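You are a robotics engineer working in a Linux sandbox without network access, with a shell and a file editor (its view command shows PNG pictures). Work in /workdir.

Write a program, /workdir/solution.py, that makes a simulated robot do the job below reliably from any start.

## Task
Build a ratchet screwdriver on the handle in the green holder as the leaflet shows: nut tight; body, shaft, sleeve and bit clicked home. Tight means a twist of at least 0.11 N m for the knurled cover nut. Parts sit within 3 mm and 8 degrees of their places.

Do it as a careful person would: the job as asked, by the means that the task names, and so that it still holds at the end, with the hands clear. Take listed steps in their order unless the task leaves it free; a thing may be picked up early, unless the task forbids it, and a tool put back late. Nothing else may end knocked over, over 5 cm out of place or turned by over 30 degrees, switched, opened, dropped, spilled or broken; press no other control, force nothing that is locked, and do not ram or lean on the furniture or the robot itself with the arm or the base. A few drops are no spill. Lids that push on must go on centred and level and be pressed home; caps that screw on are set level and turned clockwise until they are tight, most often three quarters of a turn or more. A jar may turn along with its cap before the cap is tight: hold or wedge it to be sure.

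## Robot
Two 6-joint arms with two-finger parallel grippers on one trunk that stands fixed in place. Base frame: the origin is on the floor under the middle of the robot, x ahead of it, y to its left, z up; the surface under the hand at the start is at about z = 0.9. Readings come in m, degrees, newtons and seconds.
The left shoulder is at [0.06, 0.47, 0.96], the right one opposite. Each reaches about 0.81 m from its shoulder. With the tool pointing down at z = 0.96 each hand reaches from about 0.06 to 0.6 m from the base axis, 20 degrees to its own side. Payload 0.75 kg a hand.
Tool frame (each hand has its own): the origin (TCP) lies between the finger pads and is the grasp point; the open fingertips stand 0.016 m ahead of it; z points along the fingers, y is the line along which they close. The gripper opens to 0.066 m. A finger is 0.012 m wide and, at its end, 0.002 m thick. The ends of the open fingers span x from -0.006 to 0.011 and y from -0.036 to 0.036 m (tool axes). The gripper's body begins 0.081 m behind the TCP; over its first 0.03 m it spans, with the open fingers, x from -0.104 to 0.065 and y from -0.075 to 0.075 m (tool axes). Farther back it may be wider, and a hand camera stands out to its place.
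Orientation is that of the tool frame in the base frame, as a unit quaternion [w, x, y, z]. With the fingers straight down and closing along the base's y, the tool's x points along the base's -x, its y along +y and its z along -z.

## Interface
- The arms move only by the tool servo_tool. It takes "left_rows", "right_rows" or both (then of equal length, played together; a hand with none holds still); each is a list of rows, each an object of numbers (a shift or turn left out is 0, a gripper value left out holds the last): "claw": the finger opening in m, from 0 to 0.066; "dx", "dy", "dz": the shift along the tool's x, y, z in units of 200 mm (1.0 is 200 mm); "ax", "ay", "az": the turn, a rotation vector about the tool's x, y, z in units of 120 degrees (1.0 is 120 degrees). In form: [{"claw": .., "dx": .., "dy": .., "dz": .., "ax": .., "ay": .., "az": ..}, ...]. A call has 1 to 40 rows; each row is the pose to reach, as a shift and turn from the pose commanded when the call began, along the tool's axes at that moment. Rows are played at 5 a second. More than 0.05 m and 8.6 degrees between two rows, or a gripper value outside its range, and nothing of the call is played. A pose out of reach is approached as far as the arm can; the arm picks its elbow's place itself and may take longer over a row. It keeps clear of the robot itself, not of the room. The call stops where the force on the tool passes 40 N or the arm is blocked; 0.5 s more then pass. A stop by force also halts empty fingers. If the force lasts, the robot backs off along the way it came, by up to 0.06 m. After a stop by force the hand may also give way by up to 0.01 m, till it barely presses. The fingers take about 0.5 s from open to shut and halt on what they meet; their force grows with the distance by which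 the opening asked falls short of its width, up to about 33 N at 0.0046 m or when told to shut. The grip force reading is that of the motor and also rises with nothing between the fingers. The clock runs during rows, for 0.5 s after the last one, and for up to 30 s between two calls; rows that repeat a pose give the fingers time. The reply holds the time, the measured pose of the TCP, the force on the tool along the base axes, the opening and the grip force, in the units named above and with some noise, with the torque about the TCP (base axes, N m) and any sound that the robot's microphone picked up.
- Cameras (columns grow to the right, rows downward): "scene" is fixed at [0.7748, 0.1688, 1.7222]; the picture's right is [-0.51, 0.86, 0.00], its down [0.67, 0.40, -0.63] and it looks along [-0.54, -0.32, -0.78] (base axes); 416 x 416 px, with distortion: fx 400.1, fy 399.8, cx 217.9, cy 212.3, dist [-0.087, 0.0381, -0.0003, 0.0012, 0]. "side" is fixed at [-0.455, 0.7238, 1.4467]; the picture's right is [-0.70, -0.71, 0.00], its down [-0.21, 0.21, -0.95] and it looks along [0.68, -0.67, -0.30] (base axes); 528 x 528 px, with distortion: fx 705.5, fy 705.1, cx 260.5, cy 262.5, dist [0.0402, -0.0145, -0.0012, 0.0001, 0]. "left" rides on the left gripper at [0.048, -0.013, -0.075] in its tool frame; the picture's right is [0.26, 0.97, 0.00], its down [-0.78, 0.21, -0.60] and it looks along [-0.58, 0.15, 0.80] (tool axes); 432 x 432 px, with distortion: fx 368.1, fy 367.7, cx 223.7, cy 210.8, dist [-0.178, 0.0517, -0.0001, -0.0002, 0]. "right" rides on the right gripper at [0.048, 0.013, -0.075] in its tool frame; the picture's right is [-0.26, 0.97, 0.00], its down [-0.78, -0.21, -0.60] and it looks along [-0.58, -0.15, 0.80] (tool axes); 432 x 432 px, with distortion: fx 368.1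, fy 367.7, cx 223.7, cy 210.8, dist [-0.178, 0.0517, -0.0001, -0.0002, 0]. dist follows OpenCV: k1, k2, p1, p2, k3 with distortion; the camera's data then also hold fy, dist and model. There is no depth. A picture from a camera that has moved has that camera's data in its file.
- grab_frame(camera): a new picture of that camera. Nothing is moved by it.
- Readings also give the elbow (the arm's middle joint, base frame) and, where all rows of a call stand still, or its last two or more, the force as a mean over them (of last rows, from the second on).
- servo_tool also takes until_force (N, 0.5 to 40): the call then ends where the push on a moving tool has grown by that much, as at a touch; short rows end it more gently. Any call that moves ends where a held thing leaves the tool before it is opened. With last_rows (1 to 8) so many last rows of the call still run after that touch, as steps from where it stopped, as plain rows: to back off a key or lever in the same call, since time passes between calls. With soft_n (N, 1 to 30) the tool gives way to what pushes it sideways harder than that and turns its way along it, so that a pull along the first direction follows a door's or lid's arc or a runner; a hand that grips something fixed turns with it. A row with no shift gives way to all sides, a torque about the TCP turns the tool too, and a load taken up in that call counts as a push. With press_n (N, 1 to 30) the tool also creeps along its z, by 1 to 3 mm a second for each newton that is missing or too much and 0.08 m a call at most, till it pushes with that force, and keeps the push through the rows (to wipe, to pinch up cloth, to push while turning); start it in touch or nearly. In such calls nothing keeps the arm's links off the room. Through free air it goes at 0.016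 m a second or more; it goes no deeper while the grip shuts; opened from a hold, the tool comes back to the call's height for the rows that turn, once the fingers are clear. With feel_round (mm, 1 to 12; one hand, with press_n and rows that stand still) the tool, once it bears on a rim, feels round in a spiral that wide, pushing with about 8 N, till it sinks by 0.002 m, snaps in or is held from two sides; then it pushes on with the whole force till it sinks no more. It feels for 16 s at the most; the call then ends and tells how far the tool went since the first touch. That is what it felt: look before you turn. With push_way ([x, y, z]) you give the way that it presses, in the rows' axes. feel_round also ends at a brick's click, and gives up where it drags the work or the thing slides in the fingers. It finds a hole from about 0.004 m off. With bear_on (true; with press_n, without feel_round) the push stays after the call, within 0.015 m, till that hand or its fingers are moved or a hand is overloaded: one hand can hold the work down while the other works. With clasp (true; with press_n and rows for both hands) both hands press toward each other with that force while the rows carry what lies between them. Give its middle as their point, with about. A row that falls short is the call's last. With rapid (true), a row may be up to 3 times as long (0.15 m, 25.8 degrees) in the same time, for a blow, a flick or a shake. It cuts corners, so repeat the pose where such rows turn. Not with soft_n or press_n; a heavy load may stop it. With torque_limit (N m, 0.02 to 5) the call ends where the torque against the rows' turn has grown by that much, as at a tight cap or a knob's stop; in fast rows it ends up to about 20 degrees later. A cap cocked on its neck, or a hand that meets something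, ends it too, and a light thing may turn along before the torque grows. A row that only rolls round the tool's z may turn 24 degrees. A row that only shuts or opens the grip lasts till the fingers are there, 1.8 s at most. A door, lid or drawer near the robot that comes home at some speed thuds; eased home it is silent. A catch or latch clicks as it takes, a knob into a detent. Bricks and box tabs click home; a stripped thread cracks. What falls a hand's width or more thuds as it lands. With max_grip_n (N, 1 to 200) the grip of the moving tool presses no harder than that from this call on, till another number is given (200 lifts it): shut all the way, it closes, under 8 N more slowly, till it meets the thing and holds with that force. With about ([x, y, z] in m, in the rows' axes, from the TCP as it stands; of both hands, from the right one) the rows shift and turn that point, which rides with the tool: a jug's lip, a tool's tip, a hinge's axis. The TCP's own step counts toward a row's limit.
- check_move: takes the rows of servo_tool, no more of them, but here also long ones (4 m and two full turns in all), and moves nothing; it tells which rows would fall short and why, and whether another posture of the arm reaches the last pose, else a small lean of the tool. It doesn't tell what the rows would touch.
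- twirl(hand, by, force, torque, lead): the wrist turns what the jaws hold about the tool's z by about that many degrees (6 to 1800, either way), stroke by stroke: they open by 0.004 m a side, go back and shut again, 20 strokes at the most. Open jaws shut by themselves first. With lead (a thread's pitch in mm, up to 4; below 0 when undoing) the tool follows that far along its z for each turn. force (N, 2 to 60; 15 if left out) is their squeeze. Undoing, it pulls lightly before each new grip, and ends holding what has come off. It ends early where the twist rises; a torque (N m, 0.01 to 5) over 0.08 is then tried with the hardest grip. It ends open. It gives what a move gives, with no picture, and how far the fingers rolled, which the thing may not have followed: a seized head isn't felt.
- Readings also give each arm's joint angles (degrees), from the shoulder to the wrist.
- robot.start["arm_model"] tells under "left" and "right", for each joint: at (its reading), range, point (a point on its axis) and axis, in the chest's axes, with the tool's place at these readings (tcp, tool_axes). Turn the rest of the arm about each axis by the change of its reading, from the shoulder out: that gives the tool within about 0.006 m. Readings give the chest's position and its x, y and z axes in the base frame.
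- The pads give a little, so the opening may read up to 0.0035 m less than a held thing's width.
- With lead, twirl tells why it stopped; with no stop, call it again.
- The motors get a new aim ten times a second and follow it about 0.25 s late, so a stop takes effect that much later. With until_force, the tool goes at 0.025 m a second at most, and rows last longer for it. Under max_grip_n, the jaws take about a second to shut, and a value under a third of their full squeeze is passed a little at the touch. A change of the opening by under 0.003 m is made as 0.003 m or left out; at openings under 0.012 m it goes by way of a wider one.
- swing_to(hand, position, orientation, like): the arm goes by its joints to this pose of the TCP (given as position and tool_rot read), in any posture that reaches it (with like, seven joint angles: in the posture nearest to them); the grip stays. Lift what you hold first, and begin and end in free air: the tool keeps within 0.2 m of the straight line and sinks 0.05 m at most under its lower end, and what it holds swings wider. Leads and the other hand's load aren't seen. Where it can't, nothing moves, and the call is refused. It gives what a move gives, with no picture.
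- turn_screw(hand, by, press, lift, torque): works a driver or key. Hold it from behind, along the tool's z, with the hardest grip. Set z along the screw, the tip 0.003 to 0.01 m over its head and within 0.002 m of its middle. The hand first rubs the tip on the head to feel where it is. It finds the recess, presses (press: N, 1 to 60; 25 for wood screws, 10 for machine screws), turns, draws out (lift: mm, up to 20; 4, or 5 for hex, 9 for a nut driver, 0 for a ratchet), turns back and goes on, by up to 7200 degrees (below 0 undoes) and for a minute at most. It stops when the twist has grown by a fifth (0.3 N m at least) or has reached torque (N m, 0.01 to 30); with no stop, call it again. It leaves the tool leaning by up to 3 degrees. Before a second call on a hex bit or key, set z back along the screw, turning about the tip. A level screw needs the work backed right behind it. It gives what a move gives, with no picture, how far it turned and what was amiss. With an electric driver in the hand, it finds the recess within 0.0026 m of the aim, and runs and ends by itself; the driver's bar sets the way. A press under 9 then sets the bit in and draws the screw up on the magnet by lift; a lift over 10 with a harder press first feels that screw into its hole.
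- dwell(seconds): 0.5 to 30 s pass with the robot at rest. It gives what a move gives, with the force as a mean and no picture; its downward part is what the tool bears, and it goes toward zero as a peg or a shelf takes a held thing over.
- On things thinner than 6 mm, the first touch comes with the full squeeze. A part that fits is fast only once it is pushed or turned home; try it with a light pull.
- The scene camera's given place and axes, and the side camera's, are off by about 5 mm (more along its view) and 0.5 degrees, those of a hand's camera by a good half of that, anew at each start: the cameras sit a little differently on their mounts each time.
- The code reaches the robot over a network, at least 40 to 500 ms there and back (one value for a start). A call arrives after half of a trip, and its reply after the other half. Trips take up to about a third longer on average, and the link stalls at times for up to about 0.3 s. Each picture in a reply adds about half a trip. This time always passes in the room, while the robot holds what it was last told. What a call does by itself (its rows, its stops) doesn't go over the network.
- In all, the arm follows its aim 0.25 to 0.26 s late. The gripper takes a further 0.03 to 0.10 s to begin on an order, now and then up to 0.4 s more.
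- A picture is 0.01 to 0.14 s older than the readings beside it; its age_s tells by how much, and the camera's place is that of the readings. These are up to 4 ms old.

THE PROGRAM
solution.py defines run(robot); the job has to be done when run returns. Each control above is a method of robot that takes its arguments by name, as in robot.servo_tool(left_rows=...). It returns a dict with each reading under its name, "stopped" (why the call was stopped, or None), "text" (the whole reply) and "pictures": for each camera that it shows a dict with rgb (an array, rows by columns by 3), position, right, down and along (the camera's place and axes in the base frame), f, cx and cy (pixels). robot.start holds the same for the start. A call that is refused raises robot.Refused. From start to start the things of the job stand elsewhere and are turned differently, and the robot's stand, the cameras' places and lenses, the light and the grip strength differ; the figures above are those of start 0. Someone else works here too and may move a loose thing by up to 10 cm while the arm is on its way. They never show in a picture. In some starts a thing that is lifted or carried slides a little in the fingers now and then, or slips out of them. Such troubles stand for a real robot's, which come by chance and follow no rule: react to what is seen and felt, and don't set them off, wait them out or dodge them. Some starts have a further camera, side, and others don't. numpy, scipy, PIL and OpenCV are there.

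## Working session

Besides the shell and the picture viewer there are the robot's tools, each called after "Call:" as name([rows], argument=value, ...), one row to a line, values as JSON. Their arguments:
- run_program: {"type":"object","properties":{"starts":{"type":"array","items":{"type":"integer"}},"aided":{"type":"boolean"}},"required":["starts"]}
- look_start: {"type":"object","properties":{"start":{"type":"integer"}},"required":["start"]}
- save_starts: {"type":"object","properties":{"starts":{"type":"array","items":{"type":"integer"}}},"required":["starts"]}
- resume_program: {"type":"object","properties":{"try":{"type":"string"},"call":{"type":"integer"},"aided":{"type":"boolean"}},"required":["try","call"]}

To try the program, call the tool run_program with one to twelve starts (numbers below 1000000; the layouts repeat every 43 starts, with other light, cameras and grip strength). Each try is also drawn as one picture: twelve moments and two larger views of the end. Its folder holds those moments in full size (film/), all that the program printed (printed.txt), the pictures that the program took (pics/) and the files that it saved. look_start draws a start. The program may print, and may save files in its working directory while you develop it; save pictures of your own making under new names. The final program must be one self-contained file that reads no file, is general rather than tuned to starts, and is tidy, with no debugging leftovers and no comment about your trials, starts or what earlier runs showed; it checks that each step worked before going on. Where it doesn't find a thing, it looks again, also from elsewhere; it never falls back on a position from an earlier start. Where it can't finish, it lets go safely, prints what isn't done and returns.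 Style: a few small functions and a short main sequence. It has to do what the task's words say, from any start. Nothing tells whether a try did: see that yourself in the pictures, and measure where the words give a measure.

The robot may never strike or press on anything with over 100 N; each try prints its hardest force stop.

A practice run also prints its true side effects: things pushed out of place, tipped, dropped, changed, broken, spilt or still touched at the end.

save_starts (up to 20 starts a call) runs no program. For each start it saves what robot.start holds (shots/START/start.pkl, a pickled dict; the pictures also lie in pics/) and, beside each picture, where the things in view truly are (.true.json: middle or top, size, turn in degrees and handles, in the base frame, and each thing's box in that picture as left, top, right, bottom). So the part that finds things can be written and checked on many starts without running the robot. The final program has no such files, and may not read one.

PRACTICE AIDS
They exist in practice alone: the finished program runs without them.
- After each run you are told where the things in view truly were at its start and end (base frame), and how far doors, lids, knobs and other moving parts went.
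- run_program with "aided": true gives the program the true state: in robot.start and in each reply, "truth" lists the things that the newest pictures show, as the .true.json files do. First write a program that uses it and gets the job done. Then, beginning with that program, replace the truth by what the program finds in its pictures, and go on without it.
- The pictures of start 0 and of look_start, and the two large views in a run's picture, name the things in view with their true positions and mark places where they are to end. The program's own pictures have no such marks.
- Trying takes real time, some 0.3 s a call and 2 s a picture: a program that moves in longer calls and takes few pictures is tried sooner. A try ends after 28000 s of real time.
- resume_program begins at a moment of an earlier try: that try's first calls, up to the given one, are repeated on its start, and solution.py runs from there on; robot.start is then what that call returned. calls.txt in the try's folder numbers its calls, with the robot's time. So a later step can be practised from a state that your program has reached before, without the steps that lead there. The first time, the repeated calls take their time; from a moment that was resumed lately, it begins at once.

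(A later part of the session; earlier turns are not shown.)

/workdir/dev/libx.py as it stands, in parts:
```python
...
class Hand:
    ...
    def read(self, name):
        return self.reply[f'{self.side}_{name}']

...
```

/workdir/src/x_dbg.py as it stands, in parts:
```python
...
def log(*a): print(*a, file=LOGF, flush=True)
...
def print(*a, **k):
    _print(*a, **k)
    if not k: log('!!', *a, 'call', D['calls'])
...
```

```bash
cd /workdir; f(){ cut -c1-${1:-170} | sed 's/ T \[/ [/; s/np.float64//g'; }; echo == 17; sed -n '/MOUNT pawl 2/,/DONE pawl 2/p' runs/037_start17/log.txt | grep -vE "sight|board:0.[0-9]+ T|glance pawl 2 0.00" | f 150 | head -36; sed -n '/MOUNT gear/,/DONE gear/p' runs/037_start17/log.txt | grep -E "glance gear 0.[1-9]|!!|found|gear:" | f 150 | sed -n 4,24p
```

```text
== 17
MOUNT pawl 2 call 263 clock 648.1 real 720
 plan pawl 2 left cost 66 lean 10 10 w5 to table up [0.292, -0.018, 0.9] [-51, 11, 98, 8, 64, -46] [-65, 33, 67, 1, 70, -5] 13s
   look 95 l d4.0 [1.6 -0.4 -1.2 0.1 -0.2 0.0] 0.61  pawl 2:0.57 [-0.4 -0.2 -0.0 0.2 -0.0 0.0] [0.373, -0.16] y87 t0 z1.019 | [0.35, 0.153] y-100 t0
   look 96 l d0.8 [-0.0 0.0 -0.1 -0.0 0.1 -0.1] 0.61  pawl 2:0.55 [0.0 0.1 -0.0 0.1 0.0 0.3] [0.373, -0.16] y87 t0 z1.019 | [0.35, 0.153] y-100 t0 z
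   look 97 l d0.7 [0.2 -0.0 -0.1 -0.1 0.1 0.1] 0.63  pawl 2:0.64 [0.1 0.1 -0.0 0.1 0.1 -0.3] [0.373, -0.16] y87 t0 z1.019 | [0.35, 0.153] y-100 t0 z
  picked F[-1.9, 2.2, -2.7] w3.8
   look 98 l d4.0 [-0.5 -0.8 -1.3 0.0 -0.2 0.2] 0.69 board:0.82 pawl 2:0.74 [-0.0 -0.0 -0.0 -0.1 0.2 -0.5] [0.373, -0.16] y87 t0 z1.019 | [0.291, -0
   look 99 l d0.8 [0.2 0.2 0.1 0.0 -0.0 0.0] 0.60 board:0.74 pawl 2:0.70 [-0.0 -0.0 -0.0 -0.0 0.1 -0.2] [0.373, -0.16] y87 t0 z1.019 | [0.291, -0.01
  release [-0.7 0.4 0.0 0.9 0.2 0.1] F[-1.3, 2.3, 2.4] w3.8
 plan pawl 2 right cost 12 lean 0 0 w5 to body up [0.377, -0.177, 1.019] [63, 33, 66, 0, 81, -57] [42, 15, 73, 0, 93, 41] 0s
   look 100 r d4.0 [-0.0 -0.1 -0.9 0.3 0.2 -0.0] 0.76  pawl 2:0.76 [-0.0 -0.3 -0.0 -0.0 0.0 -1.2] [0.373, -0.16] y87 t0 z1.019 | [0.291, -0.017] y-1
   look 101 r d0.8 [0.2 0.3 0.2 0.0 -0.0 -0.0] 0.73  pawl 2:0.75 [0.0 -0.1 -0.0 -0.0 0.1 0.5] [0.373, -0.16] y87 t0 z1.019 | [0.291, -0.017] y-153 t
   look 102 r d0.8 [0.1 -0.0 -0.0 -0.0 -0.0 0.0] 0.74  pawl 2:0.78 [-0.1 -0.1 -0.0 0.0 -0.0 -0.2] [0.373, -0.16] y87 t0 z1.019 | [0.291, -0.017] y-1
  picked F[-2.7, -6.0, -2.8] w3.8
   look 103 r d4.0 [0.8 -0.2 -0.0 -0.0 0.1 0.0] 0.57 body:0.54 pawl 2:0.71 [0.4 -0.1 -0.2 0.1 1.4 -0.1] [0.373, -0.16] y87 t0 z1.019 | [0.375, -0.17
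   look 104 r d1.0 [0.1 0.1 0.3 -0.0 -0.0 0.0] 0.55 body:0.51 pawl 2:0.52 [-0.1 0.0 0.1 -0.0 -0.4 0.2] [0.373, -0.16] y87 t0 z1.019 | [0.374, -0.18]
     enter [-0.0 0.3 -2.0 -1.1 0.9 -0.5] F[0.6, -0.8, -1.1] w3.8 2
     sink [1.1 1.2 3.4 0.8 -0.7 -0.1] F[0.5, -0.2, 8.6] w3.8 5
   look 105 r d0.9 [0.0 0.1 -0.5 0.1 -0.1 0.1] 0.57/0.58 body:0.55 pawl 2:-1.00 [-0.0 -0.0 -0.0 0.0 0.1 -0.1] [0.374, -0.16] y87 t1 z1.019 | [0.374,
  release [0.7 0.9 10.0 0.7 -1.1 -0.1] F[0.5, -0.2, 8.6] w3.8
   look 106 r d0.9 [0.3 -0.1 0.5 0.0 0.1 -0.1] 0.54/0.55  pawl 2:0.23 [-0.1 -0.2 -1.1 0.4 -0.2 0.1] [0.373, -0.16] y87 t0 z1.019 | [0.373, -0.183] y
!! the pawl 2 is not where it was call 318
 recover [None, None] [10.9, 10.9]
MOUNT pawl 2 call 321 clock 775.8 real 824
 find pawl 2
   look 107 r d0.5 [-0.0 0.0 -0.0 -0.0 -0.0 -0.0] 0.61/0.62  pawl 2:0.33 [-0.1 0.0 -0.5 -0.1 -0.1 -0.2] [0.373, -0.16] y87 t0 z1.019 | [0.373, -0.18
    among 29 12 17 18 22 22 19 17 [-0.1 -0.0 -3.6 0.1 -0.1 -0.2] yaw -178
   look 108 r d0.5 [0.0 -0.0 0.0 0.0 0.0 0.0] 0.61/0.61 holder:0.62 pawl 2:0.36 [-0.0 0.0 -0.1 -0.0 -0.0 -0.1] [0.373, -0.16] y87 t0 z1.019 | [0.373
    among 37 22 15 31 29 24 23 24 25 19 20 24 19 20 0 17 22 35 [-0.0 0.0 0.0 -0.0 -0.0 -0.1] yaw -178
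   look 109 l d4.0 [3.8 0.5 -1.3 -0.2 -0.2 -0.3] 0.57/0.58 board:0.81 pawl 2:0.08 [-2.4 -2.1 -0.0 -0.1 0.0 1.5] [0.373, -0.16] y87 t0 z1.019 | [0.37
   look 110 l d0.5 [-0.0 -0.0 -0.0 0.0 -0.0 0.0] 0.58/0.58 board:0.82 pawl 2:0.09 [-0.0 0.0 -0.0 -0.0 0.0 0.0] [0.373, -0.16] y87 t0 z1.019 | [0.373
    among 9 4 4 4 5 8 8 6 7 7 6 6 11 7 5 8 9 5 [-0.1 0.0 -0.0 -0.0 0.0 0.0] yaw -7
  glance pawl 2 0.87 [0.24, -0.099, 0.903] [0.373, -0.16] y87 t0 z1.019 | [0.373, -0.183] y90 t35 z1.031
  glance pawl 2 0.55 [0.242, -0.095, 0.903] [0.373, -0.16] y87 t0 z1.019 | [0.373, -0.183] y90 t35 z1.031
  glance pawl 2 0.77 [0.565, 0.13, 0.903] [0.373, -0.16] y87 t0 z1.019 | [0.373, -0.183] y90 t35 z1.031
   look 126 l d4.0 [0.0 0.0 0.0 0.0 0.0 0.0] 0.00/0.00  board:-1.00 [0.376, 0.128] y-100 t0 z0.9
!! test drop call 484
   look 441 l d2.5 [0.1 -4.4 -0.4 -0.6 -0.0 -0.2] 0.56/0.57 board:0.86 gear:0.17 [-5.2 -0.3 -0.0 -0.2 0.0 0.3] [0.385, 0.105] y1 t90 z0.922
   look 442 l d0.5 [-0.0 -0.0 0.0 0.0 -0.0 -0.0] 0.56/0.56 board:0.87 gear:0.18 [-0.0 -0.0 -0.0 -0.1 0.0 0.0] [0.385, 0.105] y1 t90 z0.922
   look 443 l d1.9 [1.0 2.3 -1.9 -0.1 -0.1 0.0] 0.49/0.48 board:0.82 gear:0.09 [3.3 0.2 0.0 -0.0 0.2 0.3] [0.385, 0.105] y1 t90 z0.922
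   look 444 l d0.5 [-0.0 0.0 0.0 -0.0 -0.0 0.0] 0.49/0.49 board:0.82 gear:0.08 [-0.0 0.0 0.0 -0.0 0.0 0.0] [0.385, 0.105] y1 t90 z0.922
  glance gear 0.78 [0.384, 0.118, 0.94] [0.385, 0.105] y1 t90 z0.922
  glance gear 0.63 [0.38, 0.108, 0.932] [0.385, 0.105] y1 t90 z0.922
   look 454 l d0.5 [-0.1 0.0 -0.1 0.0 -0.0 -0.0] 0.55/0.55 board:0.87 gear:0.34 [0.3 -0.1 0.0 -0.0 -0.0 -0.1] [0.385, 0.105] y1 t90 z0.922
   look 455 l d0.5 [0.0 0.0 -0.0 -0.0 -0.0 -0.0] 0.55/0.55 board:0.88 gear:0.36 [0.1 0.0 0.0 0.0 0.0 -0.2] [0.385, 0.105] y1 t90 z0.922
  glance gear 0.94 [0.383, 0.107, 0.932] [0.385, 0.105] y1 t90 z0.922
  glance gear 0.56 [0.38, 0.108, 0.932] [0.385, 0.105] y1 t90 z0.922
   look 465 l d0.5 [-0.1 0.1 -0.0 0.0 0.0 -0.0] 0.55/0.54 board:0.82 gear:0.35 [0.1 0.2 0.0 0.1 0.0 -0.5] [0.385, 0.105] y1 t90 z0.922
   look 466 l d0.5 [0.0 0.0 0.0 -0.0 0.0 -0.0] 0.55/0.55 board:0.83 gear:0.36 [0.0 -0.0 0.0 0.0 0.0 0.2] [0.385, 0.105] y1 t90 z0.922
  glance gear 0.65 [0.566, 0.096, 0.907] [0.385, 0.105] y1 t90 z0.922
  glance gear 0.48 [0.379, 0.115, 0.932] [0.385, 0.105] y1 t90 z0.922
  glance gear 0.59 [0.38, 0.109, 0.932] [0.385, 0.105] y1 t90 z0.922
   look 492 l d0.5 [0.3 0.1 -0.1 0.0 0.0 -0.0] 0.57/0.57 board:0.83 gear:0.38 [0.8 -0.7 0.0 -0.1 -0.0 0.0] [0.385, 0.105] y1 t90 z0.922
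   look 493 l d0.5 [0.0 -0.0 -0.0 -0.0 0.0 -0.0] 0.57/0.57 board:0.83 gear:0.40 [0.0 0.0 0.0 -0.0 -0.0 -0.0] [0.385, 0.105] y1 t90 z0.922
  glance gear 0.66 [0.402, -0.011, 0.932] [0.385, 0.105] y1 t90 z0.922
  glance gear 0.86 [0.382, 0.107, 0.932] [0.385, 0.105] y1 t90 z0.922
  glance gear 0.61 [0.383, 0.114, 0.932] [0.385, 0.105] y1 t90 z0.922
```

```bash
cd /workdir; f(){ cut -c1-${1:-170} | sed 's/ T \[/ [/; s/np.float64//g'; }; grep -B7 -m1 "held back" runs/037_start0/log.txt | f;  grep -B7 -m1 "is blocked" runs/037_start12/log.txt | f; python - <<'E'
import re,glob,numpy as np
from collections import defaultdict
R=defaultdict(lambda:([],[]))
for f in glob.glob('/workdir/runs/037_start*/log.txt'):
    for m in re.finditer(r'glance (\w+).*? (\d\.\d\d) (\[.*?\]) T (.*)',open(f).read()):
        p=np.array(eval(m.group(3))[:2]); ts=[np.array(eval(t)) for t in re.findall(r'\[.*?\]',m.group(4))]
        ok=any(np.linalg.norm(p-t)<.02 for t in ts); R[m.group(1)][0 if ok else 1].append(int(100*float(m.group(2))))
for k,(a,b) in R.items(): print(k,'true',sorted(a)[:14],len(a),'false',sorted(b)[-10:],len(b))
E
```

```text
 found [0.245 0.343 0.907] [0.32, 0.12] y-98 t0 z0.9
 plan bush left cost 131 lean 45 -45 w14 to table up [0.349, -0.029, 0.925] [8, -15, 147, -47, 69, 130] [-72, 28, 85, 49, 48, 100] 34s
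   look 89 l d4.0 [-3.4 2.9 0.4 0.6 0.8 0.4] 0.32/0.34  bush:0.18 [0.4 -0.6 -0.0 0.0 -0.0 1.7] [0.32, 0.12] y-98 t0 z0.9
!! the bush is not where it was call 223
 recover [None, None] [20.5, 29.0]
MOUNT bush call 226 clock 571.1 real 691
 find bush
!! the arm is held back call 227
   look 181 r d4.0 [-1.4 0.1 0.2 0.4 -0.1 0.0] 0.66 shaft:0.60 sleeve:0.77 [1.1 -0.1 -0.1 -0.0 -0.1 0.1] [0.418, -0.22] y-151 t1 z1.133
   look 182 r d0.7 [0.3 0.5 0.4 0.5 -0.3 0.0] 0.61 shaft:0.55 sleeve:0.76 [-0.0 -0.0 -0.0 0.1 -0.0 -0.0] [0.423, -0.221] y-150 t0 z1.122
     enter [0.8 0.8 3.2 0.8 -0.7 -0.0] F[-1.8, -1.6, 4.3] w13.9 9
     sink [-0.5 0.6 1.9 0.9 -1.0 0.1] F[3.3, 3.4, 12.8] w13.9 10
   look 183 r d0.8 [-1.1 -0.3 -0.6 0.1 0.2 -0.0] 0.32/0.36 shaft:0.40 sleeve:0.27 [-0.4 -0.0 -1.0 -1.3 -3.7 -1.2] [0.426, -0.217] y-151 t32 z1.108
   look 184 r d0.5 [0.1 0.1 0.0 0.1 -0.1 -0.0] 0.58 shaft:0.56 sleeve:0.71 [-0.1 0.0 -0.1 -0.1 -0.1 0.1] [0.426, -0.217] y-151 t32 z1.108
    among 72 30 33 23 72 24 27 42 25 29 40 35 31 35 36 32 [-11.3 0.2 -0.7 0.5 -28.1 2.7] yaw -63
!! the way is blocked call 796
bit true [46, 76, 84, 85, 87, 90, 90, 93, 94, 96, 96, 96, 97, 97] 27 false [69, 69, 71, 72, 72, 74, 76, 79, 81, 82] 102
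bush true [72, 73, 80, 96, 101, 103] 6 false [63, 80, 81] 3
gear true [48, 56, 56, 56, 59, 59, 61, 63, 69, 69, 69, 71, 75, 78] 24 false [31, 35, 42, 52, 65, 66] 6
pawl true [84, 92, 94, 102, 110, 112, 120, 124] 8 false [55, 56, 60, 63, 66, 66, 73, 77, 81, 87] 40
magnet true [101, 107] 2 false [70, 103] 2
shaft true [64, 64] 2 false [] 0
body true [92, 93, 95, 99] 4 false [40, 44, 48] 3
sleeve true [] 0 false [59, 60, 64, 65, 66, 67, 67, 72, 76, 91] 28
nut true [] 0 false [62, 63, 64, 66, 66, 67, 67, 71, 79, 105] 43
```

```bash
cd /workdir/src; wc -l *.py; cat mk.sh; cat a_geo.py b_vis.py c_mod.py
```

```text
  119 a_geo.py
  290 b_vis.py
   93 c_mod.py
  198 d_hand.py
  116 e_bench.py
  200 f_plan.py
  283 g_look.py
  287 h_work.py
    1 x_arg.py
  117 x_dbg.py
   17 x_drop.py
   30 x_exp.py
   11 x_res.py
 1762 total
cd /workdir/src; cat a_geo.py b_vis.py c_mod.py d_hand.py e_bench.py f_plan.py g_look.py h_work.py > ../dev/libx.py; cat ../dev/libx.py "$@" > ../solution.py; python -c "import ast;ast.parse(open('../solution.py').read())"
"""Builds the ratchet screwdriver on the handle in the green holder.

Poses are 4x4 matrices in the base frame, in metres; the sizes of things are in millimetres.
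"""
from collections import namedtuple
from contextlib import suppress
from copy import copy
from itertools import combinations, product

import cv2
import numpy as np
from scipy.spatial import ConvexHull
from scipy.spatial.transform import Rotation

MM, DEG = 1e-3, np.pi / 180
UNITS = np.repeat([MM, DEG], 3)
TABLE = 0.9


class Mishap(Exception):
    """A step that has not worked."""


def require(condition, trouble):
    if not condition:
        raise Mishap(trouble)


# ---------------------------------------------------------------- poses

def turn(vector):
    return cv2.Rodrigues(np.asarray(vector, float))[0]


def frame(place=(0, 0, 0), axes=np.eye(3)):
    pose = np.eye(4)
    pose[:3, :3], pose[:3, 3] = axes, place
    return pose


def shift(x=0, y=0, z=0):
    return frame(np.array([x, y, z]) * MM)


def spin(x=0, y=0, z=0):
    return frame(axes=turn(np.array([x, y, z]) * DEG))


def inv(pose):
    return frame(-pose[:3, :3].T @ pose[:3, 3], pose[:3, :3].T)


def apply(pose, points):
    return points @ pose[:3, :3].T + pose[:3, 3]


def nudged(pose, change):
    """The pose shifted and turned about its own origin by a 6-vector in its parent's axes."""
    return frame(pose[:3, 3] + change[:3], turn(change[3:]) @ pose[:3, :3])


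def change(start, end):
    return np.r_[end[:3, 3] - start[:3, 3], Rotation.from_matrix(end[:3, :3] @ start[:3, :3].T).as_rotvec()]


def between(start, end, step, angle):
    """Poses along the straight way from start to end, at most step mm and angle degrees apart."""
    whole = change(start, end)
    count = int(max(np.linalg.norm(whole[:3]) / (step * MM), np.linalg.norm(whole[3:]) / (angle * DEG))) + 1
    return [nudged(start, whole * (k + 1) / count) for k in range(count)]


def azimuth(vector):
    return np.arctan2(vector[1], vector[0]) / DEG


def upright(pose):
    return pose[2, 2] > 0.7


def turned(pose, step):
    """The pose turned about its own z in steps of so many degrees."""
    return np.array([pose @ spin(z=angle) for angle in range(0, 360, step)])


def grid(xs, ys, step, z=TABLE):
    return np.array([*product(np.arange(*xs, step * MM), np.arange(*ys, step * MM), [z])])


# ---------------------------------------------------------------- the arms' kinematics

SHOULDER = {'left': np.array([0.06, 0.47, 0.96]), 'right': np.array([0.06, -0.47, 0.96])}
UPPER_ARM, FOREARM, WRIST_TO_TCP, ELBOW_BEND = 0.3059, 0.3, 0.1997, 11.25 * DEG
RANGES = np.array([[-170, -100, 15, -170, 0, -166], [170, 66, 173, 170, 122, 166]]) * DEG


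def forward(side, q):
    waist = turn([0, 0, q[0]])
    upper, fore = waist @ turn([0, q[1] + ELBOW_BEND, 0]), waist @ turn([0, q[1] + q[2], 0])
    axes = fore @ turn([0, 0, q[3]]) @ turn([0, q[4], 0]) @ turn([0, 0, q[5]])
    return frame(SHOULDER[side] + upper[:, 2] * UPPER_ARM + fore[:, 2] * FOREARM + axes[:, 2] * WRIST_TO_TCP, axes)


def joints(side, pose):
    """The joint angles for a pose of the TCP, or for a stack of them; beyond reach, those of the stretched arm."""
    x, y, z = (pose[..., :3, 3] - pose[..., :3, 2] * WRIST_TO_TCP - SHOULDER[side]).T
    elbow = np.arccos(np.clip((x * x + y * y + z * z - UPPER_ARM ** 2 - FOREARM ** 2) / (2 * UPPER_ARM * FOREARM), -1, 1))
    waist = np.arctan2(y, x)
    upper = np.arctan2(np.hypot(x, y), z) - np.arctan2(FOREARM * np.sin(elbow), UPPER_ARM + FOREARM * np.cos(elbow))
    cw, sw, cf, sf = np.cos(waist), np.sin(waist), np.cos(upper + elbow), np.sin(upper + elbow)
    fore = np.array([[cw * cf, sw * cf, -sf], [-sw, cw, 0 * cw], [cw * sf, sw * sf, cf]])
    w = np.einsum('ij...,kj...->ik...', fore, pose[..., :3, :3].T.copy())
    return np.array([waist, upper - ELBOW_BEND, elbow + ELBOW_BEND,
                     np.arctan2(w[1, 2], w[0, 2]), np.arccos(np.clip(w[2, 2], -1, 1)), np.arctan2(w[2, 1], -w[2, 0])]).T


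def pointing(heading, lean):
    """Fingers down, leaning out along the heading by lean degrees, with the camera behind them."""
    return spin(z=heading) @ spin(y=180 - lean)


# ---------------------------------------------------------------- shapes, and fitting them to pictures

def polygon(radius, z, count=20, start=0):
    angles = start * DEG + np.arange(count) * 2 * np.pi / count
    return np.c_[radius * np.cos(angles), radius * np.sin(angles), np.full(count, z)]


def hexagon(flats, z):
    return polygon(flats / np.sqrt(3), z, 6, 30)


def oblong(x, y, z):
    return np.array([[x, y, z], [-x, y, z], [-x, -y, z], [x, -y, z]], float)


class Shape:
    """The edges of a rigid thing, the convex blocks that it fills, points on their skin and the holes in their tops."""

    def __init__(self):
        self.lines, self.rings, self.walls, self.blocks, self.holes = [], [], [], [], []
        self.skin = np.zeros((0, 3))

    def mask(self):
        """The same without edges: it only hides other things."""
        mask = Shape()
        mask.blocks, mask.skin = self.blocks, self.skin
        return mask

    def path(self, points):
        self.lines += list(zip(points[:-1] * MM, points[1:] * MM))
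        return self

    def loop(self, points):
        return self.path(np.r_[points, points[:1]])

    def ring(self, radius, z, at=(0, 0)):
        self.rings.append((radius * MM, np.array([*at, z]) * MM))
        return self

    def block(self, *points):
        hull = ConvexHull(np.vstack(points) * MM)
        self.blocks.append(np.unique(hull.equations.round(7), axis=0))
        corners = hull.points[hull.simplices]
        skin = np.linspace(corners, np.roll(corners, 1, 1), 10).reshape(-1, 3)
        self.skin = np.vstack([self.skin, hull.points, skin[np.unique(skin // (5 * MM), axis=0, return_index=True)[1]]])
        return self

    def hole(self, mouth):
        self.holes.append((ConvexHull(mouth[:, :2] * MM).equations, mouth[0, 2] * MM))
        return self

    def cylinder(self, radius, low, high):
        self.walls.append((radius * MM, low * MM, high * MM))
        return self.block(polygon(radius, low), polygon(radius, high))

    def prism(self, low, high):
        self.lines += list(zip(low * MM, high * MM))
        return self.block(low, high)

    def edges(self, eye, step):
        """Points along the edges and the outline as seen from eye, and the edges' directions."""
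        points, ways, lines = [np.zeros((0, 3))], [np.zeros((0, 3))], list(self.lines)
        for radius, low, high in self.walls:
            if radius < np.hypot(*eye[:2]):
                for a in np.arctan2(eye[1], eye[0]) + np.arccos(radius / np.hypot(*eye[:2])) * np.array([1, -1]):
                    lines.append(tuple(np.array([radius * np.cos(a), radius * np.sin(a), z]) for z in (low, high)))
        for a, b in lines:
            count = int(np.clip(np.linalg.norm(b - a) / step, 1, 60))
            points.append(a + np.outer((np.arange(count) + 0.5) / count, b - a))
            ways.append(np.tile((b - a) / np.linalg.norm(b - a), (count, 1)))
        for radius, middle in self.rings:
            circle = polygon(1, 0, int(np.clip(2 * np.pi * radius / step, 10, 72)))
            points.append(circle * radius + middle)
            ways.append(circle[:, [1, 0, 2]] * [-1, 1, 0])
        return np.vstack(points), np.vstack(ways)

    def hides(self, eye, points, margin):
        hidden = np.zeros(len(points), bool)
        for planes in self.blocks:
            a, b = planes[:, :3] @ eye + planes[:, 3] - margin, points @ planes[:, :3].T + planes[:, 3] - margin
            cut = a / np.where(a == b, 1, a - b)
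            enter, leave = np.where((a > 0) & (b <= 0), cut, 0).max(1), np.where((a <= 0) & (b > 0), cut, 1).min(1)
            hidden |= ~((a > 0) & (b > 0)).any(1) & (enter < leave)
        for sides, z in self.holes:
            mouth = points + (eye - points) * ((z - points[:, 2]) / (eye[2] - points[:, 2]))[:, None]
            inside = [(p[:, :2] @ sides[:, :2].T + sides[:, 2]).max(1) < 0.1 * MM for p in (points, mouth)]
            hidden &= ~((points[:, 2] < z) & inside[0] & inside[1] & (eye[2] > z))
        return hidden

    def distance(self, points):
        """Roughly how far outside the shape each point lies."""
        return np.min([(points @ planes[:, :3].T + planes[:, 3]).max(1) for planes in self.blocks], axis=0)


class Picture:
    def __init__(self, data):
        self.rgb, self.size = data['rgb'], len(data['rgb'])
        self.lens = np.array([[data['f'], 0, data['cx']], [0, data['fy'], data['cy']], [0, 0, 1]])
        self.distortion = np.asarray(data['dist'], float)
        axes = np.array([data['right'], data['down'], data['along']]).T
        self.pose = frame(data['position'], Rotation.from_matrix(axes).as_matrix())
        self.smooth = cv2.GaussianBlur(self.rgb.astype(np.float32) + 25, (0, 0), 0.7)
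        self.free, self.maps = np.ones((self.size, self.size), bool), {}

    def pixels(self, points):
        x, y = (points[..., k] / np.maximum(points[..., 2], 1e-3) for k in (0, 1))
        k1, k2, p1, p2, _ = self.distortion
        r2 = np.minimum(x * x + y * y, 2)
        gain = 1 + r2 * (k1 + r2 * k2)
        gain += 2 * (p1 * y + p2 * x)
        return np.stack([x * gain + p2 * r2, y * gain + p1 * r2], -1) * self.lens.diagonal()[:2] + self.lens[:2, 2]

    def rays(self, pixels):
        flat = cv2.undistortPointsIter(np.asarray(pixels, float).reshape(-1, 1, 2), self.lens, self.distortion,
                                       None, None, (3, 20, 1e-6))[:, 0]
        return np.c_[flat, np.ones(len(flat))]

    def colours(self, pixels):
        pixels = pixels.astype(np.float32)
        return cv2.remap(self.smooth, pixels[..., 0], pixels[..., 1], cv2.INTER_LINEAR, borderMode=cv2.BORDER_REPLICATE)

    def outline(self, shapes, spacing=4):
        """The edge points in view of [(shape, pose in the camera)]: owners, places, pixels and normals."""
        found = []
        for k, (shape, pose) in enumerate(shapes):
            eye = inv(pose)[:3, 3]
            points, ways = shape.edges(eye, spacing * np.linalg.norm(eye) / self.lens[0, 0])
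            placed = apply(pose, points)
            pixels = self.pixels(placed)
            along = self.pixels(apply(pose, points + ways * 1e-4)) - pixels
            length = np.linalg.norm(along, axis=1) + 1e-9
            ok = (pixels > 3).all(1) & (pixels < self.size - 4).all(1) & (length * placed[:, 2] > 2.5e-5 * self.lens[0, 0])
            ok &= placed[:, 2] > 0.02
            for other, where in shapes:
                if ok.any():
                    margin = -0.2 * MM if other.lines or other.rings else 0.8 * MM
                    ok[ok] = ~other.hides(inv(where)[:3, 3], apply(inv(where), placed[ok]), margin)
            found.append((np.full(ok.sum(), k), placed[ok], pixels[ok], (along[:, ::-1] * [1, -1] / length[:, None])[ok]))
        return [np.concatenate(column) for column in zip(*found)]

    def cover(self, shapes):
        """Leaves what [(shape, pose in the camera)] fill out of the ratings."""
        cells = np.mgrid[1:self.size:3, 1:self.size:3].T
        far, taken = self.rays(cells) * 3, False
        for shape, pose in shapes:
            taken |= shape.hides(inv(pose)[:3, 3], apply(inv(pose), far), 1.2 * MM)
        taken = cv2.resize(np.float32(taken).reshape(cells.shape[:2]), self.free.shape)
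        self.free, self.maps = self.free & (taken == 0), {}

    def shows(self, pixels):
        """Which of the pixels lie in the picture and aren't covered."""
        cells = np.clip(pixels + 1.5, 0, self.size + 1).astype(int)
        return np.pad(self.free, 1)[cells[..., 1], cells[..., 0]]

    def stands_out(self, inner, outer):
        """For rows of inner and outer pixels: up to 1, how far the inner alone differ from the outer ones' usual colour."""
        hidden = [np.repeat(~self.shows(pixels)[..., None], 3, -1) for pixels in (inner, outer)]
        colours = [np.ma.array(np.log(self.colours(pixels)), mask=mask) for pixels, mask in zip((inner, outer), hidden)]
        ground, shares = np.ma.median(colours[1], axis=1, keepdims=True), []
        for ratio in (colour - ground for colour in colours):
            difference = np.sqrt(0.08 * ratio.mean(2) ** 2 + 3 * ratio.var(2))
            shares.append((difference ** 2 / (difference ** 2 + 0.06 ** 2)).mean(1).filled(0))
        return (shares[0] - shares[1]) * (hidden[1].mean((1, 2)) < 0.6)

    def rate(self, pixels, normals, blur):
        """How well each set of pixels lies on edges with these normals, give or take blur pixels."""
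        if blur not in self.maps:
            light = cv2.GaussianBlur(np.log(self.smooth), (0, 0), 0.3 + blur / 6)
            gx, gy, maps = cv2.Sobel(light, -1, 1, 0) / 8, cv2.Sobel(light, -1, 0, 1) / 8, []
            for c, s, _ in polygon(1, 0, 16)[:8]:
                edge = np.maximum(np.linalg.norm(gx * c + gy * s, axis=2) - np.linalg.norm(gx * s - gy * c, axis=2), 0)
                edge = cv2.dilate(np.float32(edge / (edge + 0.04) * self.free), np.ones((blur // 2 * 2 + 1,) * 2))
                edge = cv2.GaussianBlur(edge, (0, 0), blur * 0.6) - 0.7 * cv2.GaussianBlur(edge, (0, 0), 4 + 2 * blur)
                maps.append(np.pad(edge * self.free, 1))
            self.maps[blur] = np.array(maps)
        ways = np.round(np.arctan2(normals[:, 1], normals[:, 0]) * 8 / np.pi).astype(int) % 8
        cells = np.clip(pixels + 1.5, 0, self.size + 1).astype(int)
        return self.maps[blur][ways, cells[..., 1], cells[..., 0]].sum(-1) / (len(ways) + 10)

    def steps(self, pixels, normals, reach):
        """The offsets along the normals of the four strongest colour steps near each pixel, and their trust."""
        offsets = np.arange(-reach - 1.5, reach + 1.6, 0.5)
        line = pixels[:, None] + normals[:, None] * offsets[None, :, None]
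        profile = sum(self.colours(line + normals[:, None, ::-1] * [k, -k]) for k in (-1.2, 0, 1.2)) / 3
        rise, level = profile[:, 2:] - profile[:, :-2], profile[:, 1:-1]
        light = rise.sum(2) / level.sum(2)
        power = np.sqrt(light ** 2 + 2 * ((rise / level - light[..., None]) ** 2).sum(2))
        slope = power * level.mean(2)
        a, b, c = slope[:, :-2], slope[:, 1:-1], slope[:, 2:]
        peaks = np.where((b > a) & (b >= c), power[:, 1:-1], 0)
        places = offsets[2:-2] + np.clip(0.25 * (a - c) / np.minimum(a - 2 * b + c, -1e-9), -1, 1)
        best = np.argsort(-peaks, 1)[:, :4]
        places, peaks = np.take_along_axis(places, best, 1), np.take_along_axis(peaks, best, 1)
        return places, peaks ** 2 / (peaks ** 2 + 0.03 ** 2) * np.sqrt(peaks / (peaks[:, :1] + 1e-9))


def linearised(picture, scene, z):
    """The outline of scene(z): owners, pixels, normals, and how the pixels move with z."""
    shapes = scene(z)
    owners, placed, pixels, normals = picture.outline(shapes)
    slopes = []
    for unit in np.eye(len(z)):
        moves = np.array([pose @ inv(old) for (_, pose), (_, old) in zip(scene(z + 1e-3 * unit), shapes)])[owners]
        slopes.append((picture.pixels(np.einsum('nij,nj->ni', moves[:, :3, :3], placed) + moves[:, :3, 3]) - pixels) / 1e-3)
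    return owners, pixels, normals, np.array(slopes)


def guesses(picture, scene, count):
    """Likely values of z, by rating random ones on ever sharper edges and breeding from the best."""
    _, pixels, normals, slopes = linearised(picture, scene, np.zeros(count))
    if len(pixels) < 8:
        return []
    few, random = slice(0, None, len(pixels) // 200 + 1), np.random.default_rng(0)
    pixels, normals, slopes = pixels[few], normals[few], slopes[:, few]
    scatter = np.median(np.linalg.norm(slopes, axis=(0, 2))) + 0.1
    best, noise = np.zeros((1, count)), 1.2
    for blur in [blur for blur in (12, 7, 4, 2) if blur <= max(scatter, 2)]:
        for _ in range(2):
            z = best[random.integers(len(best), size=1500)] + random.normal(0, noise, (1500, count))
            rates = picture.rate(pixels + np.tensordot(z, slopes, 1), normals, blur) - 0.002 * (z ** 2).sum(1)
            best, noise = z[np.argsort(-rates)[:30]], min(noise * 0.7, 1.2 * blur / scatter)
    return [best[0]]


def refined(picture, scene, z):
    """Lays the outline of scene(z) on the nearest edges. Returns a score, z, the points' owners and their match."""
    for reach in (7, 4, 2.5):
        owners, pixels, normals, slopes = linearised(picture, scene, z)
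        if len(owners) < 8:
            return 0, z, owners, np.zeros(len(owners))
        places, trust = picture.steps(pixels, normals, reach)
        slopes, step = (slopes * normals).sum(2).T, np.zeros(len(z))
        for width in np.geomspace(reach * 0.6, max(0.6, reach * 0.2), 10):
            misses = places - (slopes @ step)[:, None]
            match = trust * np.exp(-0.5 * (misses / width) ** 2)
            weights = match / (match.sum(1, keepdims=True) + 0.2) / max(1.0, width * 1.5) ** 2
            normal = slopes.T @ (slopes * weights.sum(1)[:, None]) + np.eye(len(z))
            step += np.linalg.solve(normal, slopes.T @ (weights * misses).sum(1) - z - step)
        z = z + step
    return (match.max(1).sum() - z @ z / 2) / (len(match) + 5), z, owners, match.max(1)


def fit(picture, scene, spread):
    """Adjusts x, expected near 0 within spread, till the [(shape, pose)] of scene(x) lie on the picture's edges.

    Returns a score, x, and for each edge point its shape's index and how well it is matched."""
    def scaled(z):
        return scene(z * spread)

    starts = [np.zeros(len(spread))] + guesses(picture, scaled, len(spread))
    score, z, owners, match = max((refined(picture, scaled, z) for z in starts), key=lambda result: result[0])
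    return score, z * spread, owners, match


def search(picture, view, shapes, attitudes, spots, blur):
    """The poses, best first, in which a group of [(shape, pose)] suits the picture: these attitudes on these spots."""
    spots, found = spots[picture.shows(picture.pixels(apply(view, spots)))], []
    tiles = np.round(spots / (0.25 * (inv(view)[2, 3] - TABLE))) @ [1, 100, 0]
    for tile in (spots[tiles == number] for number in np.unique(tiles)):
        for attitude in attitudes:
            base = view @ frame(tile.mean(0)) @ attitude
            _, placed, _, normals = picture.outline([(shape, base @ pose) for shape, pose in shapes], 2 * blur)
            rates = picture.rate(picture.pixels(placed + (tile - tile.mean(0))[:, None] @ view[:3, :3].T), normals, blur)
            found.append((rates.max(), frame(tile[rates.argmax()]) @ attitude))
    return [pose for _, pose in sorted(found, key=lambda entry: -entry[0])]


def specks(picture, view, spots, size):
    """The few spots on which something of about this size seems to lie."""
    spots = spots[::len(spots) // 30000 + 1]
    inner, outer = (picture.pixels(apply(view, spots[:, None] + polygon(radius, height, count) * MM))
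                    for radius, height, count in ((1.5, 2.5, 5), (0.6 * size + 4, 0, 16)))
    rates, found = picture.stands_out(inner, outer) if len(spots) else np.zeros(0), []
    while len(found) < 5 and rates.max(initial=0) > 0.15:
        found.append(spots[rates.argmax()])
        rates[np.linalg.norm(spots - found[-1], axis=1) < 0.7 * size * MM] = 0
    return found


def distinctness(picture, points):
    """How well the figure of these points, given in the camera, stands out from what is round it."""
    pixels = picture.pixels(points)
    hull = ConvexHull(pixels)
    corners = pixels[hull.vertices]
    rim = np.linspace(corners, np.roll(corners, 1, 0), 8).reshape(-1, 2)
    outward = hull.equations[(rim @ hull.equations[:, :2].T + hull.equations[:, 2]).argmax(1), :2]
    inner = 0.8 * pixels + 0.2 * pixels.mean(0)
    return picture.stands_out(inner[None], (rim + outward * (3 + 0.6 / points[:, 2].mean()))[None])[0]


# ---------------------------------------------------------------- the things

def body_shape():
    shape = Shape().prism(hexagon(12.7, 1), hexagon(12.7, 20)).cylinder(17.3, 20, 23.1).cylinder(15.3, 23.1, 43.2)
    shape.ring(17.3, 20).ring(17.3, 23.1).ring(15.3, 43.2).ring(14.45, 44).block(polygon(14.4, 44), polygon(14.4, 40))
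    slot = np.array([[4.35, 7, 44], [4.35, 12.85, 44], [-4.35, 12.85, 44], [-4.35, 7, 44]])
    for side in ([1, 1, 1], [-1, -1, 1]):
        shape.path(slot * side).path(polygon(8.3, 44, 36, -55)[:12] * side).path(polygon(7.4, 43.1, 36, -50)[:11] * side)
    return shape.hole(polygon(8.3, 44))


def board_shape():
    return Shape().loop(oblong(62, 140, 0)).ring(3.87, 0, SPARE_HOLE).block(oblong(62, 140, 0), oblong(62, 140, -25))


def holder_shape():
    shape = Shape().loop(oblong(37.55, 49.45, 7.8)).block(oblong(37.5, 49.5, 0), oblong(37.5, 49.5, 7.8))
    shape.cylinder(26.7, 7.8, 63.6).ring(26.7, 7.8).ring(26.7, 63.6).ring(20.35, 63.6)
    return shape.ring(4.1, 11.8, (0, 38.7)).ring(4.1, 11.8, (0, -38.7))


def handle_shape():
    shape = Shape().ring(17.0, 107).loop(hexagon(13.1, 105.5)).hole(polygon(9, 107))
    return shape.block(polygon(14, 47), polygon(14, 99)).block(polygon(17, 101), polygon(17, 107))


def leaflet_shape():
    sheet = np.array([[-95, 210, 6], [-95, -210, 6], [56, -210, 265], [56, 210, 265]], float)
    return Shape().loop(sheet).loop(oblong(96, 210, 2)).block(sheet, oblong(96, 210, 1))


def finger_shape():
    """The finger on the tool's +y side, shut."""
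    near, far, thick = np.array([8.8, 0, 16.15]), np.array([-1, -0.1, 15.9]), np.array([0, 1.58, 0])
    inner, back, outer = np.array([18.7, 5.66, -36]), np.array([-22.95, 6, -45]), np.array([18.26, 23.36, -32])
    shape = Shape().path(np.array([inner, near, far, back])).path(np.array([near + thick, outer]))
    shape.block(near, far, near + thick, far + thick, inner, back, outer, [-19, 25, -45])
    return shape.block([(x, y, z) for x, z in ((21, -38), (33, -50), (33, -70), (0, -70), (0, -38)) for y in (5, 50)])


def gripper_shape():
    """The rail, the two cameras and the wrist."""
    shape = Shape()
    for x, length, width, front, back in ((0, 32, 75, -72, -102), (48, 18, 24, -68, -95),
                                          (-65, 40, 24, -81, -128), (0, 36, 36, -100, -230)):
        shape.block(oblong(length, width, front) + [x, 0, 0], oblong(length, width, back) + [x, 0, 0])
    return shape


FINGER, GRIPPER, FOREARM_SHAPE = finger_shape(), gripper_shape(), Shape().block(polygon(37, 0, 8), polygon(37, -300, 8))
TIP = shift(3.9, 0, 16)

SHAPES = {
    'body': body_shape(),
    'bush': Shape().cylinder(7, 0.3, 11.7).ring(7, 0.3).ring(6.65, 12).ring(4.9, 12).ring(4.33, 11).hole(polygon(4.9, 12)),
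    'pawl': Shape().prism(oblong(4, 2.5, 1), oblong(4, 2.5, 26)).loop(oblong(4, 2.5, 26)),
    'gear': Shape().cylinder(4, 0.8, 9).cylinder(6.95, 9, 17).cylinder(5.56, 17, 30.7).ring(6.95, 9).ring(6.95, 17)
    .ring(5.15, 31).loop(hexagon(6.6, 29.9)).hole(polygon(4.8, 31)),
    'collar': Shape().cylinder(19, 0, 13).ring(19, 0).ring(19, 13).ring(16.6, 13).ring(15.72, 11.9).ring(15.72, 0.8)
    .hole(polygon(16.6, 13)),
    'nut': Shape().cylinder(19.4, 0, 15).ring(19.4, 0).ring(18.74, 18).ring(7.07, 18).ring(6.1, 16.85).ring(16.3, 0)
    .block(polygon(18.7, 18), polygon(18.7, 14)).hole(polygon(7.07, 18)),
    'shaft': Shape().prism(hexagon(6.35, 1), hexagon(6.35, 12)).cylinder(5.5, 12, 14.5).cylinder(4, 14.5, 58.4)
    .cylinder(5.3, 60, 73.2).loop(hexagon(6.35, 0.2)).ring(5.5, 12).ring(5.5, 14.4).ring(4, 16).ring(4, 28).ring(4, 44.7)
    .ring(4, 58.4).ring(5.3, 60).ring(3.85, 74).ring(3.2, 73.5).hole(polygon(4.4, 74)),
    'magnet': Shape().cylinder(2.95, 0.6, 13.4).ring(2.95, 13.3),
    'sleeve': Shape().cylinder(7.5, 0.3, 28.5).ring(7.5, 0.3).ring(7.5, 28.5).ring(6.3, 30).loop(hexagon(6.6, 29))
    .ring(5.6, 0).hole(polygon(4.8, 30)),
    'bit': Shape().prism(hexagon(6.35, 0.5), hexagon(6.35, 14.5)).loop(hexagon(6.35, 0.3)).cylinder(2.85, 14.5, 20)
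    .prism(polygon(2.85, 20, 4), polygon(0.7, 24.7, 4)),
}

# rack: its place on the board; seat: its place on the host; symmetry: degrees after which it fits again;
# grip, width, step: the height at which it is held, its width from there up, and the degrees between ways to hold it;
# mouth, depth: how far above the seat its foot meets the host, and where it is let go; push: the opening to click it with
Kind = namedtuple('Kind', 'name rack host seat symmetry height grip width step mouth depth push')
KINDS = [
    Kind('body', (30, 100, -20), 'handle', (0, 0, 87), 180, 44, 32, 30.6, 15, 20, 2, 21),
    Kind('bush', (-30, 110, 0), 'body', (0, 0, 24), 30, 12, 6, 14, 15, 20, 16, None),
    Kind('pawl 1', (-30, 65, -9), 'body', (0, 10, 24), 180, 27, 16, 5, 180, 20, 7, None),
    Kind('pawl 2', (-30, 20, -9), 'body', (0, -10, 24), 180, 27, 16, 5, 180, 20, 7, None),
    Kind('gear', (30, 40, -9), 'body', (0, 0, 27), 60, 31, 22, 11.1, 15, 15, 4, None),
    Kind('collar', (30, -58, 0), 'body', (0, 0, 23.1), 360, 13, 3.5, 38, 15, 20, 0, None),
    Kind('nut', (30, -116, 0), 'body', (0, 0, 38), 30, 18, 5, 38.8, 15, 12, 4, None),
    Kind('shaft', (30, -10, -12), 'gear', (0, 0, 19), 60, 74, 28, 10.6, 15, 12, 3, 0),
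    Kind('magnet', (-30, -25, -4), 'shaft', (0, 0, 65), 30, 14, 7.5, 5.9, 15, 9, 3, None),
    Kind('sleeve', (-30, -70, 0), 'shaft', (0, 0, 62), 60, 30, 18, 15, 15, 12, 2, 0),
    Kind('bit', None, 'sleeve', (0, 0, 17), 60, 25, 12, 6.35, 60, 13, 6, 14),
]
SPARE_HOLE = (-30, -115)
HOLES = np.array([kind.rack[:2] for kind in KINDS if kind.rack and kind.rack[2]] + [SPARE_HOLE])
```

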